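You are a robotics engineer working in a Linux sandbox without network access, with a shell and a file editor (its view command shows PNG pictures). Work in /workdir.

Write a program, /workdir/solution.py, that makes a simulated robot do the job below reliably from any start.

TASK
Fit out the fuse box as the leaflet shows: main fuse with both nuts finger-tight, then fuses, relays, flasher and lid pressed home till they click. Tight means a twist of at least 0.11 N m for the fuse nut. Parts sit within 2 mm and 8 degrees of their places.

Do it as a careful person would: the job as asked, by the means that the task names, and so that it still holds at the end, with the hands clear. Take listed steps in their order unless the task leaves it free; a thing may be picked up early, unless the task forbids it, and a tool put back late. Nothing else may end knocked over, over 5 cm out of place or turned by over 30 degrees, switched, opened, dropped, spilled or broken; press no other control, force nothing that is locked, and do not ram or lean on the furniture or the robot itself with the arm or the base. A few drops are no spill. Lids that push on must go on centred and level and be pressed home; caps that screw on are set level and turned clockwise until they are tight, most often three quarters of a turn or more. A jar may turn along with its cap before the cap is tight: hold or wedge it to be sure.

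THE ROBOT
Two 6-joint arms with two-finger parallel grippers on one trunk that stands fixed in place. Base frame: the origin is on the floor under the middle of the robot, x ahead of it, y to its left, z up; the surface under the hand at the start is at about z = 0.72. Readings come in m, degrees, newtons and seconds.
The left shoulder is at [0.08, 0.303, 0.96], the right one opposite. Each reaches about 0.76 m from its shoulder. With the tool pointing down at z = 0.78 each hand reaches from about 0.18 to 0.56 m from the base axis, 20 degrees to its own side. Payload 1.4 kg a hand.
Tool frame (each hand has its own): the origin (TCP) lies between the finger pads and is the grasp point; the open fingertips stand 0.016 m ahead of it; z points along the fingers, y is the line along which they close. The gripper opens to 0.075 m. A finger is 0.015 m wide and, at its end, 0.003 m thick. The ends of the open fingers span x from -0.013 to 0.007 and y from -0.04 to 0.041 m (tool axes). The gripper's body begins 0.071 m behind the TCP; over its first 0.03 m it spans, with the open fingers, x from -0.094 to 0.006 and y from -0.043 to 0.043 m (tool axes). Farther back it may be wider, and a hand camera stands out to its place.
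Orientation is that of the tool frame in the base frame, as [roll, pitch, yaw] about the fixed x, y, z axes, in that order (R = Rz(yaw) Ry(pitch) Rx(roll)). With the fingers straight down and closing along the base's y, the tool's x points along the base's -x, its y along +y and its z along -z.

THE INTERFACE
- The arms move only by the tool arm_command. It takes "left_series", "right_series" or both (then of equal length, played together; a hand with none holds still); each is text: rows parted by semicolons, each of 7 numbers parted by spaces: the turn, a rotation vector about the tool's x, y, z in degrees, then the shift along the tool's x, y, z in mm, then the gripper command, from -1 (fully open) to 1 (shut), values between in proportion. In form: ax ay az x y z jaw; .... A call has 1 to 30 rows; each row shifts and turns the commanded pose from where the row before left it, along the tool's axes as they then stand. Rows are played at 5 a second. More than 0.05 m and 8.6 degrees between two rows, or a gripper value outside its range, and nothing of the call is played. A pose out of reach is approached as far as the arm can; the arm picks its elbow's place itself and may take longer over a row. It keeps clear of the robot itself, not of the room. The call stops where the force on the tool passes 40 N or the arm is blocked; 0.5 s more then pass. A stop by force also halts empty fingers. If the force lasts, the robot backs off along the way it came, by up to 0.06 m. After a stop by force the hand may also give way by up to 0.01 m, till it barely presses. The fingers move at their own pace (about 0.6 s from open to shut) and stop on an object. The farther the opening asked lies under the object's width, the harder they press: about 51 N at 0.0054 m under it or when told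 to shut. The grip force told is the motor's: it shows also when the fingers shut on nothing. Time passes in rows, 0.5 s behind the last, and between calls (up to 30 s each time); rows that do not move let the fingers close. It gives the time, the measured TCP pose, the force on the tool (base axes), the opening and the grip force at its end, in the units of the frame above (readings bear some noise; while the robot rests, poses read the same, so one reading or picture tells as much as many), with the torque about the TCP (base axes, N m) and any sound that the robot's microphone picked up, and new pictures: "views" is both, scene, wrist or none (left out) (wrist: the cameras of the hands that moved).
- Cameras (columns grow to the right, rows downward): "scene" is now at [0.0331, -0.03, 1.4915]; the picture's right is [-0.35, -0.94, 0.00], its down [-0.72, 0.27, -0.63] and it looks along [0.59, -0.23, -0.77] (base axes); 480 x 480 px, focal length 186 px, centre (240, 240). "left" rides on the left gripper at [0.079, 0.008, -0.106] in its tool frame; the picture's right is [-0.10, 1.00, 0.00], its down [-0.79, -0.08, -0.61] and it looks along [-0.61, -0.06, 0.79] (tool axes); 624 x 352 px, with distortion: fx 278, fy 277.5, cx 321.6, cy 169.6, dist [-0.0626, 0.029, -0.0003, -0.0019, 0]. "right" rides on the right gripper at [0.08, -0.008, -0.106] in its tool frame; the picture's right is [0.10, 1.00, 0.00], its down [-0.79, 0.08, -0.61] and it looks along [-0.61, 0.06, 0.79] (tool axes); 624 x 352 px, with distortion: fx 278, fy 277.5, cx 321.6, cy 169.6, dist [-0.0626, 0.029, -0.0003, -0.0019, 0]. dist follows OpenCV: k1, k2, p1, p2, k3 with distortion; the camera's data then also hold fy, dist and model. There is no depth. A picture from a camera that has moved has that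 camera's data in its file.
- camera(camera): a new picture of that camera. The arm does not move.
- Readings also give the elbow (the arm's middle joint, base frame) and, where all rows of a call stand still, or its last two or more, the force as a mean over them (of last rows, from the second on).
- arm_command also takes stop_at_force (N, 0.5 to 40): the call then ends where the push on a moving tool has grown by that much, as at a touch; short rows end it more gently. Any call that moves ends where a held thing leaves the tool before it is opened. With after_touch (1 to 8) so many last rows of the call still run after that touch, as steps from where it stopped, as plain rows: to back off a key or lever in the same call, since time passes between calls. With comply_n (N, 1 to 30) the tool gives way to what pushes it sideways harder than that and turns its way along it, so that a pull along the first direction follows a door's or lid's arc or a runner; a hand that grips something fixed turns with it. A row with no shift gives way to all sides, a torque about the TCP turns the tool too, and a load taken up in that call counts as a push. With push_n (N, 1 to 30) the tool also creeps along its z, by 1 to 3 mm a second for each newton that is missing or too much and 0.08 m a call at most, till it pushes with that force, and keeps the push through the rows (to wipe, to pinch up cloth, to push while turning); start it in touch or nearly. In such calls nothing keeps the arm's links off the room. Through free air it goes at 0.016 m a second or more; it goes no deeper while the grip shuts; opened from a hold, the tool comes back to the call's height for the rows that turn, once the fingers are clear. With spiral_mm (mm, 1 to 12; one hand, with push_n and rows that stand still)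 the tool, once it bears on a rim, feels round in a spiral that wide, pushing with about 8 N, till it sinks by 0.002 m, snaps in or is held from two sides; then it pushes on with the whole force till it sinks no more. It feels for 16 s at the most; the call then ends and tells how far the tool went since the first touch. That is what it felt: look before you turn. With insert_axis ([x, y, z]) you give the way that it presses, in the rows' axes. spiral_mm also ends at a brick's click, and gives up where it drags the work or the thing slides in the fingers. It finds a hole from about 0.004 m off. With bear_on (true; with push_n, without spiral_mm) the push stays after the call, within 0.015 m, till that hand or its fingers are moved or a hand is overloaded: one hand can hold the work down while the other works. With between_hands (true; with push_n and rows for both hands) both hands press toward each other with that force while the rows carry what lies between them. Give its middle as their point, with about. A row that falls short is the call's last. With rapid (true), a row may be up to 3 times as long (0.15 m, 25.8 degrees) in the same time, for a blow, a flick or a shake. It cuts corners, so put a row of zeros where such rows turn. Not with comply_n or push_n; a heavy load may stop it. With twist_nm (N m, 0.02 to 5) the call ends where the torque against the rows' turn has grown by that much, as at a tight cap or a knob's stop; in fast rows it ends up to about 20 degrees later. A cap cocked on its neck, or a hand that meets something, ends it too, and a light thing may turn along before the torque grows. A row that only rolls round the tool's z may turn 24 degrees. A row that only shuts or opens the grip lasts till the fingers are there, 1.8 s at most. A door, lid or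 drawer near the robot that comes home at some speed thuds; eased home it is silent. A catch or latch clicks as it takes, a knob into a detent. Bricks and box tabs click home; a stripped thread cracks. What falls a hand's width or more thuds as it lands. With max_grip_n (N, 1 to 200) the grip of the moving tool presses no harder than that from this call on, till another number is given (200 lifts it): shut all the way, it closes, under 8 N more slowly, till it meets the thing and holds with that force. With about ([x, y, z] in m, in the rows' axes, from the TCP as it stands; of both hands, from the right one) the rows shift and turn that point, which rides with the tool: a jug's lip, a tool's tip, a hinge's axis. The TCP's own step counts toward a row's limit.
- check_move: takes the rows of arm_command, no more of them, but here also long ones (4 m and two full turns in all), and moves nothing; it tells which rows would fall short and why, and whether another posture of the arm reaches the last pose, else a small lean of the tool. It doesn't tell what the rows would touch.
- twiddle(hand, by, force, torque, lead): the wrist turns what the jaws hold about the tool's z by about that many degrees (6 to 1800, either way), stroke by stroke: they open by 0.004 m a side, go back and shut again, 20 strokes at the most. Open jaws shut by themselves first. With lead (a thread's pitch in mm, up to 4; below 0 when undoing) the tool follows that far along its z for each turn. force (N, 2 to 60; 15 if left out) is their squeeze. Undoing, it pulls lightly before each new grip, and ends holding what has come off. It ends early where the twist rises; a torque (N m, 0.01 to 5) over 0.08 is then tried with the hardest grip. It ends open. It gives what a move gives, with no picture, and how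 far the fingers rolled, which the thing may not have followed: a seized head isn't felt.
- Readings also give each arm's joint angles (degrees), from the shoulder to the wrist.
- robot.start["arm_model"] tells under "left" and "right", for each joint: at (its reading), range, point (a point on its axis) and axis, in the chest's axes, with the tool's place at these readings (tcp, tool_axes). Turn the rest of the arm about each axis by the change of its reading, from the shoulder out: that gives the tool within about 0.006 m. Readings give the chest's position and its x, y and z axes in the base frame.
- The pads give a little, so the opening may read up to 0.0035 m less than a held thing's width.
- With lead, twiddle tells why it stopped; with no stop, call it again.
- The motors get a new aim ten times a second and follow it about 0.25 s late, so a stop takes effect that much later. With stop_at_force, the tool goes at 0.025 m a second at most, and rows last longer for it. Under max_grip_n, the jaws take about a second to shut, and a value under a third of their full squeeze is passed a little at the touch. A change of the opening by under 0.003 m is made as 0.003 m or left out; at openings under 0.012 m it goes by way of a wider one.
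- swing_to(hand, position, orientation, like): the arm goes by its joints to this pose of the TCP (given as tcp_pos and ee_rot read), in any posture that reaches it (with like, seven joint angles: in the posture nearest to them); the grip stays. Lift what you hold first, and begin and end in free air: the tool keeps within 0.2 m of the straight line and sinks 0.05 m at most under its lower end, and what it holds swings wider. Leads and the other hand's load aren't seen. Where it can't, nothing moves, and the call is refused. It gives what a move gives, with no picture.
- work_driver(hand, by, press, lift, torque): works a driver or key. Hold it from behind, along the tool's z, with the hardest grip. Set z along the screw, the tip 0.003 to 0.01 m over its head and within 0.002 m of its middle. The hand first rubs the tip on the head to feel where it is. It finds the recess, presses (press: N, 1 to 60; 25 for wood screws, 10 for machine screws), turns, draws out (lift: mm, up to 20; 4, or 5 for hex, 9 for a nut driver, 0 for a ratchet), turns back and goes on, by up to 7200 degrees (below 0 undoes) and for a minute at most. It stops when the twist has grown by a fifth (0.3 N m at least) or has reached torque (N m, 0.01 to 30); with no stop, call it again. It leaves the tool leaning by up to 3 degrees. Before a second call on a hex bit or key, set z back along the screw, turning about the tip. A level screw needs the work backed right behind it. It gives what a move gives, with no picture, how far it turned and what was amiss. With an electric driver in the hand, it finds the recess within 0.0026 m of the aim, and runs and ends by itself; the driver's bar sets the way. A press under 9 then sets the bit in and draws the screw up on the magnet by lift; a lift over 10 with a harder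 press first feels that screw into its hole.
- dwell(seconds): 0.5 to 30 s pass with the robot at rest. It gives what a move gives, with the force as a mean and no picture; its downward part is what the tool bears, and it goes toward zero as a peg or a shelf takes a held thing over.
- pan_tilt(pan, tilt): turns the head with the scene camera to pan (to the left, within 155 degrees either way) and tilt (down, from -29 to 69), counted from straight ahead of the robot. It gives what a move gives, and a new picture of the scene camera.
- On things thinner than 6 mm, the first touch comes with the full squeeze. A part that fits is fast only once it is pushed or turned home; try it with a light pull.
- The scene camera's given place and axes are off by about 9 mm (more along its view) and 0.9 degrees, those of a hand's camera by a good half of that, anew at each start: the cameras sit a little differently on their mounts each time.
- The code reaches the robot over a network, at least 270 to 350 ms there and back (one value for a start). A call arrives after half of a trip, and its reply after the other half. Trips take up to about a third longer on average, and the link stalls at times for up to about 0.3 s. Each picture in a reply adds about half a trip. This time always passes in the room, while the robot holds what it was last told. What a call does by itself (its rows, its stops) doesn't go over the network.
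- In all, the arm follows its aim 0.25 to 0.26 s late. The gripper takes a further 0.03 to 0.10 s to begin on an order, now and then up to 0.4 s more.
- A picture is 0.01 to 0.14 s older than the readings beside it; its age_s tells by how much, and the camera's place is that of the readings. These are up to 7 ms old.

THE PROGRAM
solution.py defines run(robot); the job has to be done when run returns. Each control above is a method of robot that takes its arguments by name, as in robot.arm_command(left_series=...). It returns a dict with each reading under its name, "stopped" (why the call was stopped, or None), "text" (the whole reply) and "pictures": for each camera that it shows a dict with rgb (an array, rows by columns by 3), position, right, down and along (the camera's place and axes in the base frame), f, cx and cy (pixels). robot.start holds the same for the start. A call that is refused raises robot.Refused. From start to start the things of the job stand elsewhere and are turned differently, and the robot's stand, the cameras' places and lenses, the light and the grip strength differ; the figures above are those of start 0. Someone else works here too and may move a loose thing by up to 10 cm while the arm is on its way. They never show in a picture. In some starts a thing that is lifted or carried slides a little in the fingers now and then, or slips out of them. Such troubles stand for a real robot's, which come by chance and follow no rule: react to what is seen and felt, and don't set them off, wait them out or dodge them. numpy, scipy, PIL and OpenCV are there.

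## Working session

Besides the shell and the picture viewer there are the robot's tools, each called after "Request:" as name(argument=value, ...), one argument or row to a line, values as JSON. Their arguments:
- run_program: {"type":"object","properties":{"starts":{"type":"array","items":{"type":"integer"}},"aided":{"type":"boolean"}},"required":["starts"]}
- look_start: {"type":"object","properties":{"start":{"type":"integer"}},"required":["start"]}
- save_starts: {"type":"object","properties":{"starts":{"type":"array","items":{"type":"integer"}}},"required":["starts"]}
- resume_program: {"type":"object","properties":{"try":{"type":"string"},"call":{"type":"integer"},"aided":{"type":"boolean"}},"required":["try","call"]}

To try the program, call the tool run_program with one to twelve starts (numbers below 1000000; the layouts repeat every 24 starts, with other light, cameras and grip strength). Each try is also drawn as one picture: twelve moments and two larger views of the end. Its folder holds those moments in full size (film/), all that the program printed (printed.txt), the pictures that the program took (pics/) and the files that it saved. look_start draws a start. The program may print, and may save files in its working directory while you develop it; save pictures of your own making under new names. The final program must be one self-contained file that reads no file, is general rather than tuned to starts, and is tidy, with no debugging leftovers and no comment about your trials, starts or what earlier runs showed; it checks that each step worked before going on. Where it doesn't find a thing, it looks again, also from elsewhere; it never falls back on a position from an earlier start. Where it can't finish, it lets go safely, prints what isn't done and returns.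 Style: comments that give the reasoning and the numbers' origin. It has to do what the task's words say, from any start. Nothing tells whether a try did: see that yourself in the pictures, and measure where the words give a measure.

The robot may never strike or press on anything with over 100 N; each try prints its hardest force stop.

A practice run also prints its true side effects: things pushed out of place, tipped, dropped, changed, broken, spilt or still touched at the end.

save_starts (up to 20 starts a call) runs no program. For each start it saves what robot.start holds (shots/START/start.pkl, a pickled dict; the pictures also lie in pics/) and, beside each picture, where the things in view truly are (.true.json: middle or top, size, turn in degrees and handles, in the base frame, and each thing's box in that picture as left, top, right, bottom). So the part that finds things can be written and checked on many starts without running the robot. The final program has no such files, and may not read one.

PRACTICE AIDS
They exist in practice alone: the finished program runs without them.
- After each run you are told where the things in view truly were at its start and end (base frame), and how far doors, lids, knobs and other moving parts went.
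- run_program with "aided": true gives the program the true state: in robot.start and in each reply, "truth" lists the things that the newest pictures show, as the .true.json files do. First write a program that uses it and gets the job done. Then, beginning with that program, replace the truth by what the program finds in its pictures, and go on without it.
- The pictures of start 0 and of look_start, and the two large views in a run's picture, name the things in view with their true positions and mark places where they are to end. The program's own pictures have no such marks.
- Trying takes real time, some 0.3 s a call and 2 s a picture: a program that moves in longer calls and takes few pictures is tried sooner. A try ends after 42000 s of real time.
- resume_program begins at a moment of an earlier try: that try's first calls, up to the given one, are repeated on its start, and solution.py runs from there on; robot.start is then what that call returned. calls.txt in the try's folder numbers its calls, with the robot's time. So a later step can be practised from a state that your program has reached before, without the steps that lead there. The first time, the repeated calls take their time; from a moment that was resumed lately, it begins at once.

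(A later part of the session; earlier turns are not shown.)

View /workdir/runs/067_start103/film.png

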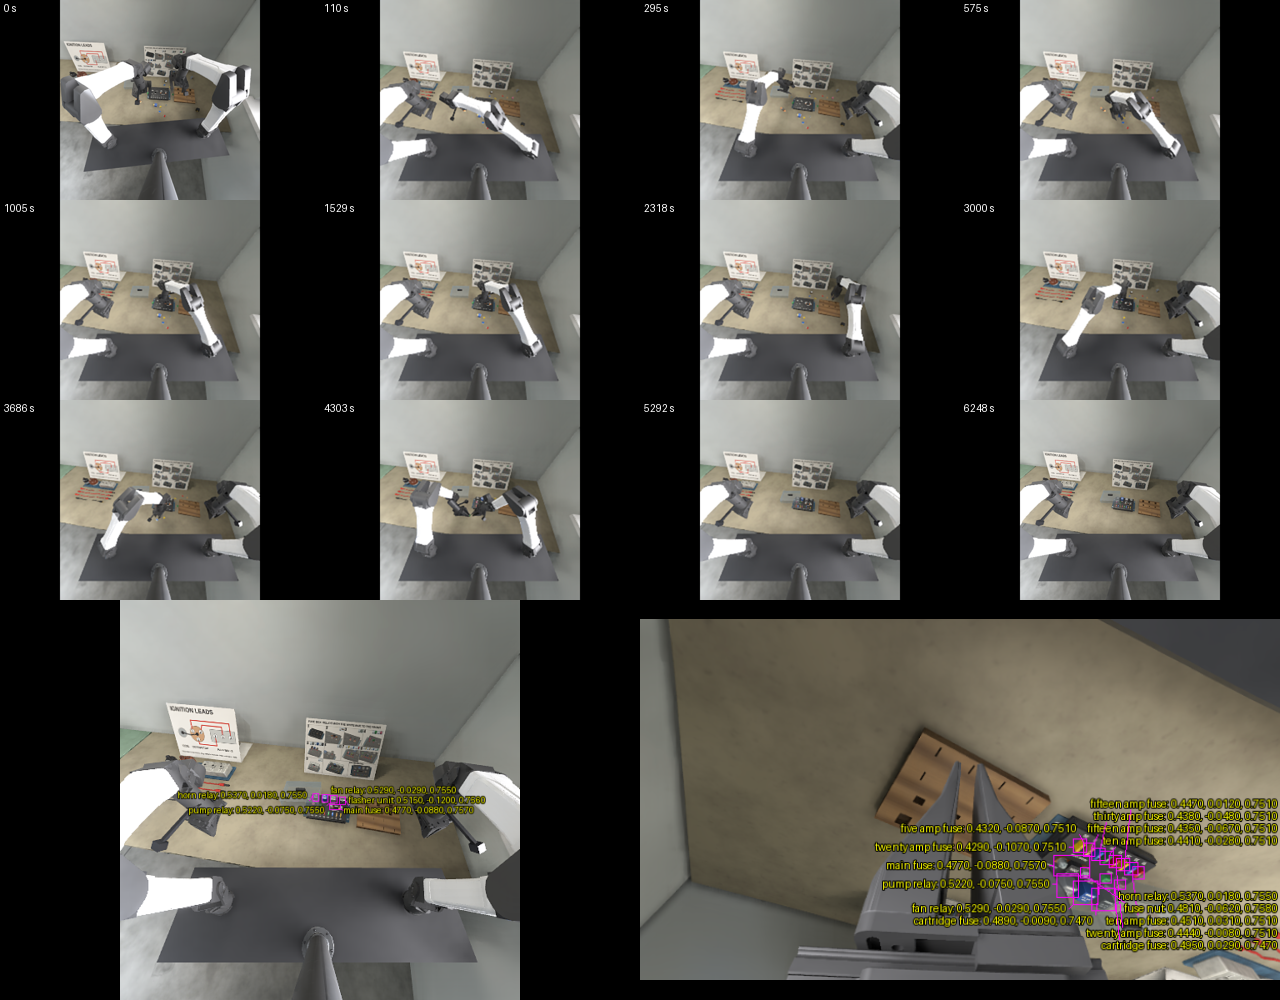

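```bash
cd /workdir && ls && ls runs | tail -20 && df -h . && wc -l src/*
```

```text
dev
pics
runs
shots
solution.py
src
start0
tools
064_start1006
064_start1010
064_start1025
064_start1030
064_start1045
064_start1050
064_start1055
065_start1004
066_start1006
066_start1010
066_start1025
066_start1050
067_start100
067_start101
067_start102
067_start103
067_start104
067_start105
067_start106
067_start107
Filesystem      Size  Used Avail Use% Mounted on
/dev/vda        252G  6.7G   75G   9% /
    63 src/dbg.py
   198 src/s1_geom.py
    74 src/s1h_shape.py
   380 src/s2_arm.py
   149 src/s3_box.py
   167 src/s3k_kinds.py
    55 src/s4_cal.py
   252 src/s4v_vision.py
   224 src/s5_room.py
   329 src/s6_find.py
   278 src/s7_plan.py
   236 src/s8_work.py
   320 src/s9_fit.py
  2725 total
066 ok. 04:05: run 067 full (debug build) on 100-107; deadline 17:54
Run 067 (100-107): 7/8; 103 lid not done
```

```bash
cd /workdir && cat src/s6_find.py
```

```text
# ---------------------------------------------------------------- finding the parts

# Large parts first, so that their pins do not pass for small ones; those that look alike compete.
SEARCH_ORDER = (("lid",), ("main", "relay", "flasher"), ("cartridge",), ("blade",), ("nut",))
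BLACK = -0.16        # a black top has at most 0.65 of the bench's brightness, a grey one at least 0.85
LIKELY, FAINT = 0.33, 0.2        # scores of things that may be parts; a part in plain view has 0.5 or more


def local_peaks(values, radius, least):
    """The rows and columns of the local maxima, highest first."""
    top = cv2.dilate(values, np.ones((2 * radius + 1,) * 2))
    places = np.argwhere((values == top) & (values > least))
    return places[np.argsort(-values[tuple(places.T)])]


def darkest(T, views):
    """The shade of the top of a relay-sized thing, where it glares least."""
    top = T[:3, 3] + grid(*[np.arange(-8, 9, 2) * MM] * 2, 12 * MM)
    return min(np.median(view.colour(view.project(top), "shade")) for view in views)


def gleam(kind, T, views):
    """How much a thing looks like bare steel, from 0 to 1: in places as bright as the bench, in others half as bright."""
    spots = apply(T, 0.9 * kind.shape.skin[kind.colour][0])[None]
    dull, bright = np.mean([np.percentile(view.colour(view.project(spots), "shade"), (5, 85)) for view in views], 0)
    return np.clip([(bright + 0.17) / 0.12, 0.4 + (bright - dull) / 0.6], 0, 1).prod()


def hollow(T, views):
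    """Whether the top of a nut shows its hole, which is at least a quarter darker than the metal round it."""
    rim = prism(5.3, 4, 5, None, 12).corners[None, 1::2]
    metal, hole = [np.mean([view.colour(view.project(apply(T, rim * (size, size, 1))), "shade") for view in views]) for size in (1, 0.3)]
    return metal - hole > 0.07


class Finder(Room):
    def paint(self, view, wanted=None):
        """Works out the colours of a picture.  Known things that share a part's colour count as unseen."""
        def clear_of(T, *bodies):
            return view.outside([apply(T, fill(cuboid(body.corners.min(0), body.corners.max(0)), 0.05)) for body in bodies], 1)

        lid = self.parts[-1]
        view.free = view.free * clear_of(np.eye(4), PLATE) * (1 - clear_of(self.box, BENCH))
        if self.leaflet is not None:
            view.free = view.free * clear_of(self.leaflet, brick((-4, -225, 0), (60, 225, 330), None))
        case, block = clear_of(self.box, CASE, LEDGE, *BOLTS, *POSTS), clear_of(self.block, BLOCK)
        bench = 1 - clear_of(self.box, brick((-280, -500, -29), (190, 300, -28), None))
        classify(view, bench * view.free * case * block > 0, clear_of(self.box, FLANGES) == 0)
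        haze = 1 if lid.T is None or lid is wanted else clear_of(lid.T, lid.kind.shape.solids[1])
        for colour, seen in ("dark", case * block), ("neutral", case * haze), ("black", case), ("warm", block):
            view.colours[colour][seen == 0] = 128

    def level(self, points):
        """Height of whatever lies under the points, loose things aside."""
        height = np.full(np.shape(points)[:-1], self.bench)
        for body in FLANGES, *BOLTS, CASE, BLOCK:
            flat = apply(inv(self.block if body is BLOCK else self.box), points)[..., :2]
            low, high = body.corners.min(0), body.corners.max(0)
            height[((flat > low[:2]) & (flat < high[:2])).all(-1)] = self.box[2, 3] + high[2]
        return height

    def rested(self, kind, T):
        """The poses T, raised or lowered until the part bears on what is under it."""
        points = kind.shape.edges[0, ::3] @ T[:, :3, :3].transpose(0, 2, 1)
        heights = (self.level(T[:, None, :3, 3] + 0.85 * points) - points[..., 2]).max(1)
        return poses(np.c_[T[:, :2, 3], heights], T[:, :3, :3])

    def unhidden(self, view, point, without=()):
        """A mask of the pixels in which no known thing stands between the camera and `point`."""
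        bodies = []
        for S, half in self.solids([self.parts[-1], *without]):        # the lid is clear
            here, eye = apply(inv(S), [point, view.centre])
            k = (np.abs(here) - half).argmax()        # the face that parts the body from the point
            if 0 < abs(here[k]) - half[k] < 0.08 and eye[k] * np.sign(here[k]) < half[k] and half.max() < 0.15:
                bodies.append(apply(S, fill(cuboid(-half, half), 0.05)))
        return view.outside(bodies, 1)

    def showing(self, views, point, size, count=3):
        """The views that show a thing of this size at `point` best: whole, near and steep."""
        spots, ranked, clear = cuboid((-size, -size, 0), (size, size, size / 2))[None], [], []
        for view in views:
            ray, share = view.centre - point, view.sample(view.project(point + 1.3 * spots), view.free).mean()
            if ray @ view.T[:3, 2] < 0 and share > 0.6:
                ranked.append((ray @ ray / ray[2] / share ** 4, view))
        for rank, view in sorted(ranked, key=lambda item: item[0])[:2 * count]:
            mask = self.unhidden(view, point)
            share = view.sample(view.project(point + 0.6 * spots), mask).mean()
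            if share > 0.3:
                clear.append((rank / share ** 4, view, mask))
        clear.sort(key=lambda item: item[0])
        return [view.masked(mask) for rank, view, mask in clear[:count] if rank < 2.5 * clear[0][0]]

    def find_leaflet(self, views):
        """The leaflet's foot is a long white strip."""
        for view in views:
            self.paint(view)
        cell = 2 * MM
        xs, ys = np.arange(0.1, 0.34, cell), np.arange(-0.4, 0.5, cell)
        paper = evidence(views, apply(self.box, grid(xs, ys, -BOX_HEIGHT)), "neutral")

        def draw(yaw):
            x, y, _ = np.moveaxis(apply(turn(z=-yaw), grid(np.arange(-30, 31) * cell, np.arange(-125, 126) * cell)), -1, 0)
            return np.where((x > 0) & (np.abs(y) < 0.21), 1, -1).astype(np.float32) * (np.abs(x) < 0.016) * (np.abs(y) < 0.245)

        _, yaw, row, column = best_matches(paper, draw, np.arange(-10, 10.1, 0.5) * DEG)[0]
        self.leaflet = self.box @ shift(xs[row], ys[column], -BOX_HEIGHT) @ turn(z=yaw) @ LEAFLET_LEAN

    def block_astray(self, view):
        """Whether a painted view shows wood where the block should not be."""
        around = apply(self.block, grid(*[np.arange(-0.22, 0.22, 4 * MM)] * 2, BLOCK.corners[:, 2].max()))
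        wood = evidence([view.masked(view.outside([apply(self.block, fill(BLOCK.corners, 0.05))]))], around, "wood")
        return (cv2.erode(wood, np.ones((3, 3))) > 0.3).sum() > 8        # more than any brown part makes

    def find_block(self):
        """The block is loose, so it may have been moved."""
        views = self.pictures([(apply(self.block, (0, y, 0)), -UP, 0.28) for y in (-0.06, 0.06)])
        for view in views:
            self.paint(view)
        cell = 2 * MM
        xs, ys = np.arange(-0.3, 0.3, cell), np.arange(-0.56, 0.0, cell)
        wood = evidence(views, apply(self.box, grid(xs, ys, BLOCK.corners[:, 2].max())), "wood")

        def draw(yaw):
            beyond = (np.abs(apply(turn(z=-yaw), grid(*[np.arange(-78, 79) * cell] * 2))) - BLOCK.corners.max(0))[..., :2].max(-1)
            return (-np.sign(beyond) * (beyond < 0.015)).astype(np.float32)

        _, yaw, row, column = best_matches(wood, draw, np.arange(-90, 90, 2) * DEG)[0]
        T = self.box @ shift(xs[row], ys[column]) @ turn(z=yaw)
        self.block = fit_edges(Shape([BLOCK], False), T, views, np.array([3, 3, 0.1, 0.1, 0.1, 2]) * U6)[0]

    def fit_resting(self, kind, up, point, views):
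        """The pose near `point` at which a part that lies with `up` upward best explains the views."""
        score = functools.partial(agreement, kind.shape, views=views)
        x, y, yaw = combinations(point[0] + np.array([-3, 3]) * MM, point[1] + np.array([-3, 3]) * MM, np.arange(0, 360, 15) * DEG)
        T = kind.resting(up, x, y, yaw, self.level(point))
        starts = [T]
        if kind.name == "flasher":        # it may have rolled, and its colour alone may as well suit it lying crosswise
            starts = [np.concatenate([T[yaw // (np.pi / 2) == k] @ turn(z=roll * DEG) for roll in (0, 45, 90, 135)]) for k in range(4)]
        fits = [(T, self.sharpen(kind, T, views, [2, 2, 0.1, 0.1, 0.1, 8]))
                for start in starts for T in [evolve(score, start, np.array([2, 2, 0, 0, 0, 8]) * U6)]]
        T, level = max(fits, key=lambda fit: fit[1][0] * crispness(kind.shape, fit[1][1], views) ** 2)
        around = self.level(point + cuboid((-1, -1, 0), (1, 1, 0)) * kind.shape.high.max() * 1.3)
        if kind.name == "lid" or np.ptp(around) < 1 * MM:
            return level
        T = evolve(score, T[None], np.array([3, 3, 0, 14, 14, 8]) * U6, 7, mend=functools.partial(self.rested, kind))
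        score, T = self.sharpen(kind, T, views, [2, 2, 0.7, 5, 5, 8])
        T[2, 3] += max(0, self.bench - apply(T, kind.body.corners)[:, 2].min())
        return (score, T) if score > level[0] - 0.03 else level

    def sharpen(self, kind, T, views, spread):
        """Draws the pose onto the edges; returns how well it then fits, and the pose."""
        sharp, _ = fit_edges(kind.shape, T, views, spread * U6, reach=6 if kind.name == "lid" else 3)
        before, after = overlap(kind.shape, T, views), overlap(kind.shape, sharp, views)
        return (after, sharp) if after > before - 0.12 else (before, T)

    def candidates(self, kind, views, ground):
        """Scores, poses and views of the likeliest parts of a kind that lie on the points `ground`."""
        points = ground + (0, 0, kind.resting(kind.ups[0], 0, 0, 0.0, 0)[2, 3] + 1 * MM)
        plane = evidence(views, points, kind.colour)
        if kind.name == "lid":        # its dark handle lies in the middle of a haze
            plane = np.minimum(plane, 3 * cv2.blur(evidence(views, points, "haze"), (45, 45)))
        width = np.prod(kind.half) ** (1 / 3) / np.linalg.norm(points[1, 0] - points[0, 0])
        blobs = cv2.GaussianBlur(plane.clip(0), (0, 0), 0.6 * width) - cv2.GaussianBlur(plane.clip(0), (0, 0), 1.5 * width)
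        peaks = [point for point in points[tuple(local_peaks(blobs, int(1.5 * width), 0.08).T)] if not self.occupied(point)]
        options, upset = [], any(part.upset for part in self.parts if part.kind is kind and part.T is None)
        for point in peaks[:9 if kind.colour in ("neutral", "dark") else 5]:
            seen = self.showing(views, point, kind.half.max())
            if seen:
                fits = [self.fit_resting(kind, kind.ups[0], point, seen)]
                odd = 0.2 < fits[0][0] < 0.6 and kind.colour not in ("neutral", "dark")
                if odd or upset and not (kind.name == "nut" and hollow(fits[0][1], seen)):
                    ups = kind.ups[1:-1 if kind.name == "blade" and point[2] < self.bench + 0.015 else None]        # it stands only in a slot
                    fits += [(score - 0.1, T) for up in ups for score, T in [self.fit_resting(kind, up, point, seen)]]
                    log('faces', kind.name, np.array([(s, crispness(kind.shape, T, seen)) for s, T in fits]).ravel())  #DBG
                score, T = max(fits, key=lambda fit: fit[0] * crispness(kind.shape, fit[1], seen) ** 2)
                options.append((score * self.likeness(kind, T, seen), T, seen))
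        return options

    def likeness(self, kind, T, views):
        """Grey spots may pass for a nut, the black relay for the flasher, and shadows for the lid's handle.
        In the last case the lid's edges would not show, or it would be inside a fixture."""
        if kind.name == "flasher" and T[2, 2] > -0.5:        # only its foot is black
            return np.interp(darkest(T, views), (2 * BLACK, BLACK), (0.5, 1))
        if kind.name != "lid":
            return gleam(kind, T, views) if kind.name == "nut" else 1.0
        points = apply(shift(z=6 * MM) @ T, kind.shape.edges[0]).astype(np.float32)
        inside = clearances(np.eye(4)[None], points, 0 * points[:, 0], self.solids(self.parts))[0] < -5 * MM
        return np.clip((crispness(kind.shape, T, views) - 0.8) / 0.7, 0, 1) * (1 - 0.4 * inside)

    def occupied(self, point):
        bodies = [bounds(body, part.T) for part in self.parts if part.T is not None for body in part.kind.shape.solids]
        return any(np.all(np.abs(apply(inv(S), point)) < half + 3 * MM) for S, half in bodies + [bounds(post, self.box) for post in POSTS])

    def detect(self, views, least, anew=()):
        """Places those parts that are missing, or to be placed `anew`, and that the views show with a score over `least`."""
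        for part in anew:
            part.T = None
        for view in views:
            self.paint(view)
        ground = apply(self.box, grid(np.arange(-0.32, 0.32, 2 * MM), np.arange(-0.56, 0.52, 2 * MM)))
        ground[..., 2] = self.level(ground)
        for names in SEARCH_ORDER:
            missing, options = [part for part in self.parts if part.T is None and part.kind.name in names], []
            for kind in dict.fromkeys(part.kind for part in missing):
                for score, T, seen in self.candidates(kind, views, ground):
                    shade = darkest(T, seen)
                    options += [(score * (1 if part.black in (None, shade < BLACK) else 0.55), T, shade, part) for part in missing if part.kind is kind]
            for score, T, shade, part in sorted(options, key=lambda option: -option[0]):
                if score > 0.15 and part.T is None: log('cand', part.kind.colour, part.kind.name, '%.2f' % score, apply(inv(self.box), T[:3, 3]) / MM, not self.occupied(T[:3, 3]), '%.2f' % shade)  #DBG
                if part.T is None and score > least and not self.occupied(T[:3, 3]):
                    part.T, part.shade, part.ends = read_print(part.kind, T, views, self.bodies(self.parts[-1:])), shade, [LETTERING] * 2
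                    part.score = score  #DBG
            if missing and "lid" in names:
                for view in views:
                    self.paint(view)
        pair = black, grey = [part for part in self.parts if part.black is not None]
        if all(part.T is not None and not part.fitted for part in pair) and grey.shade < black.shade:        # both in glare, or in shade
            black.T, black.shade, grey.T, grey.shade = grey.T, grey.shade, black.T, black.shade

    def survey(self, step=0.0):
        """Views of the whole bench around the box; `step` shifts them."""
        places = [(x, y) for x in (-0.22, -0.11, 0.0, 0.1, 0.19) for y in (0.27, 0.1, -0.07, -0.24, -0.41)] + [(-0.08, 0.44), (0.1, 0.44)]
        return self.pictures([(apply(self.box, (x - step / 2, y + step, -BOX_HEIGHT)), -UP, 0.26) for x, y in places])

    def close_looks(self, parts):
        """Near views of parts: from both ends of those with print on their head, and from farther of the whole lid."""
        return self.pictures([(part.T[:3, 3], unit(-UP + side * part.T[:3, 2] * (1, 1, 0)), 0.26 if part.kind.name == "lid" else 0.17)
                              for part in parts for side in ((0.8, -0.8) if part.kind.name in PRINTED else (0,))])

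    def confirm(self, views, least=LIKELY):
        """Takes near views of all that might be a missing part, and places those that hold up."""
        for view in views:
            self.paint(view)
        if any(map(self.block_astray, views)):
            self.find_block()
        unsure = [part for part in self.parts if part.T is None]
        for _ in range(2):
            self.detect(views, 0.15, unsure)
            guessed = [part for part in unsure if part.T is not None]
            if not guessed:
                break
            checked = np.array([part.T[:3, 3] for part in guessed])
            views += self.close_looks(guessed)
            self.detect(views, least, guessed)
            unsure = [part for part in unsure if part.T is None or np.linalg.norm(checked - part.T[:3, 3], axis=1).min() > 0.02]
            if not unsure:
                break

    def search(self, wanted, near=None):
        """Finds the wanted parts: first around the point `near`, then all over the bench."""
        if near is not None:
            spots = near * (1, 1, 0) + self.bench * UP + np.array([(-0.05, 0, 0), (0.05, 0.04, 0), (0.05, -0.04, 0)])
            self.confirm(self.pictures([(spot, -UP, 0.24) for spot in spots]))
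        for step, least in (0.0, LIKELY), (0.08, LIKELY), (-0.05, LIKELY if len(wanted) > 1 else FAINT):
            if any(part.T is None for part in wanted):
                views = self.survey(step) + self.close_looks([lid for lid in self.parts[-1:] if lid.T is not None])        # the arms must know of it
                if self.leaflet is None:
                    self.find_leaflet(views)
                for part in self.parts:        # one may have been moved, or taken for another
                    part.upset |= part.T is None and step != 0
                    part.T = part.T if part.fitted else None
                self.confirm(views, least)
        for part in wanted: log('FOUND', part.name, *(() if part.T is None else ('%.2f' % part.score, part.T[:3, 3], part.T[2, :3])))  #DBG

    def search_again(self, part):
        near, part.T, part.upset = None if part.T is None else part.T[:3, 3], None, True
        self.search([part], near)
        if part.T is None:
            raise Lost("the %s was not found" % part.name)

    def locate(self, part, view, read=True):
        """Corrects a lying part's pose by a near view.  Returns False if that shows it is not there."""
        kind, turning = part.kind, 3 if part.kind.name == "flasher" else 7        # a round thing looks alike from all sides
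        self.paint(view, part)
        view = view.masked(self.unhidden(view, part.T[:3, 3], [part]))
        shown = view.sample(view.project(apply(part.T, kind.opaque.edges[:1])), view.free).mean()
        T = evolve(functools.partial(agreement, kind.shape, views=[view]), part.T[None], np.array([2.5, 2.5, 0.5, 0, 0, turning]) * U6)
        score, T = self.sharpen(kind, T, [view], [2, 2, 0.7, 0.5, 0.5, turning])
        T = slide(T, part.T, view, np.array([2, 2, 0.7]))
        better = crispness(kind.shape, T, [view]) > 0.9 * crispness(kind.shape, part.T, [view])
        log('locate', part.name, '%.2f shown %.2f' % (score, shown), better, (T - part.T)[:3, 3] / MM, rotvec(T[:3, :3] @ part.T[:3, :3].T) / DEG); shot(view, [(kind.shape, T)], 'loc %.2f %.2f %d' % (score, shown, better))  #DBG
        if better and score > (0.25 if shown > 0.8 else 0.45):
            part.T = read_print(kind, T, [view], self.bodies([part, self.parts[-1]]), part.ends) if read else T
        return score > 0.25 or shown < 0.6

    def trace_held(self, kind, T, views, sideways, depth):
        """The pose of a held part as the last view has it.  It is sought within 6 mm along the tool's x, and
        `sideways` mm along its y; `depth` tells how likely it is to be off along z, compared with x."""
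        view, bare = copy.copy(views[-1]), [copy.copy(view) for view in views]
        fingers = [(Solid(corners / MM, None), hand.tool()) for hand in self.hands for corners in finger_solids(hand.opening + 1.5 * MM)]
        for other in bare:
            other.T, other.free = view.T, view.outside([])
        self.paint(view)
        view = view.masked(view.outside([apply(S, body.corners) for body, S in fingers], 2))
        steps = grid(np.arange(-6, 6.1, 0.25), np.linspace(-sideways, sideways, int(6 * sideways) + 1)).reshape(-1, 3)
        options = poses(T[:3, 3] + steps @ view.tool[:3, :3].T * MM, T[:3, :3])
        score = match_edges(kind.opaque, T, bare, fingers, options[:, :3, 3] - T[:3, 3]) - 0.08 * np.log(1 + (steps ** 2).sum(1))
        if kind.colour not in ("neutral", "dark"):
            area, right, wrong = coverage(kind.shape, options, [view])[:, 0]
            score += 6 * (right - wrong) / area
        seen = slide(options[score.argmax()], T, view, np.array([1, min(sideways / 3, 1), depth]), view.tool[:3, :3])
        log('held', view.hand.side, '%.2f' % score.max(), (seen - T)[:3, 3] @ view.tool[:3, :3] / MM); shot(bare[-1], [(kind.opaque, seen)], 'hand'); keep_held(view, kind, T, self)  #DBG
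        return seen

    def in_hand(self, hand, T):
        """Goes to the pose T, and sees whether the held part has slid.  A picture from a little to the
        side tells its edges from those of the things behind it."""
        aside = T @ poses(cuboid((5, 5, 0), (-5, -5, 0)) * MM, np.eye(3))
        self.travel(hand, hand.solve(aside[np.nan_to_num(hand.postures(aside, STRETCHED)[:, 2]).argmax()]))
        kind, first = hand.load.kind, self.look(hand)
        hand.go(T)
        view = self.look(hand)
        hand.check_load()
        seen = self.trace_held(kind, view.tool @ hand.grip, [first, view], 0.7, 0.6)
        hand.grip = inv(view.tool) @ (read_print(kind, seen, [view]) if kind.name == "flasher" else seen)
        hand.grip[1, 3] = np.clip(hand.grip[1, 3], -0.7 * MM, 0.7 * MM)        # the fingers centre it

    def box_in(self, view):
        """The box's pose as a picture has it, or else as the last one had it."""
        hand, covers = view.hand, [(part.kind, part.T) for part in self.parts if part.fitted]
        if hand.load is not None:
            covers.append((hand.load.kind, view.tool @ hand.grip))
        box = sight_box(view, self.box, [apply(inv(self.box) @ T, body.corners).clip((-1, -1, 0)) for kind, T in covers
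                                         for body in kind.shape.solids[:1 if kind.name == "lid" else None]])     # the lid is clear
        log('box', *(() if box is None else (view.marks[0], between(self.box, box) / U6)))  #DBG
        hand.box = hand.box if box is None else box
        return hand.box
```

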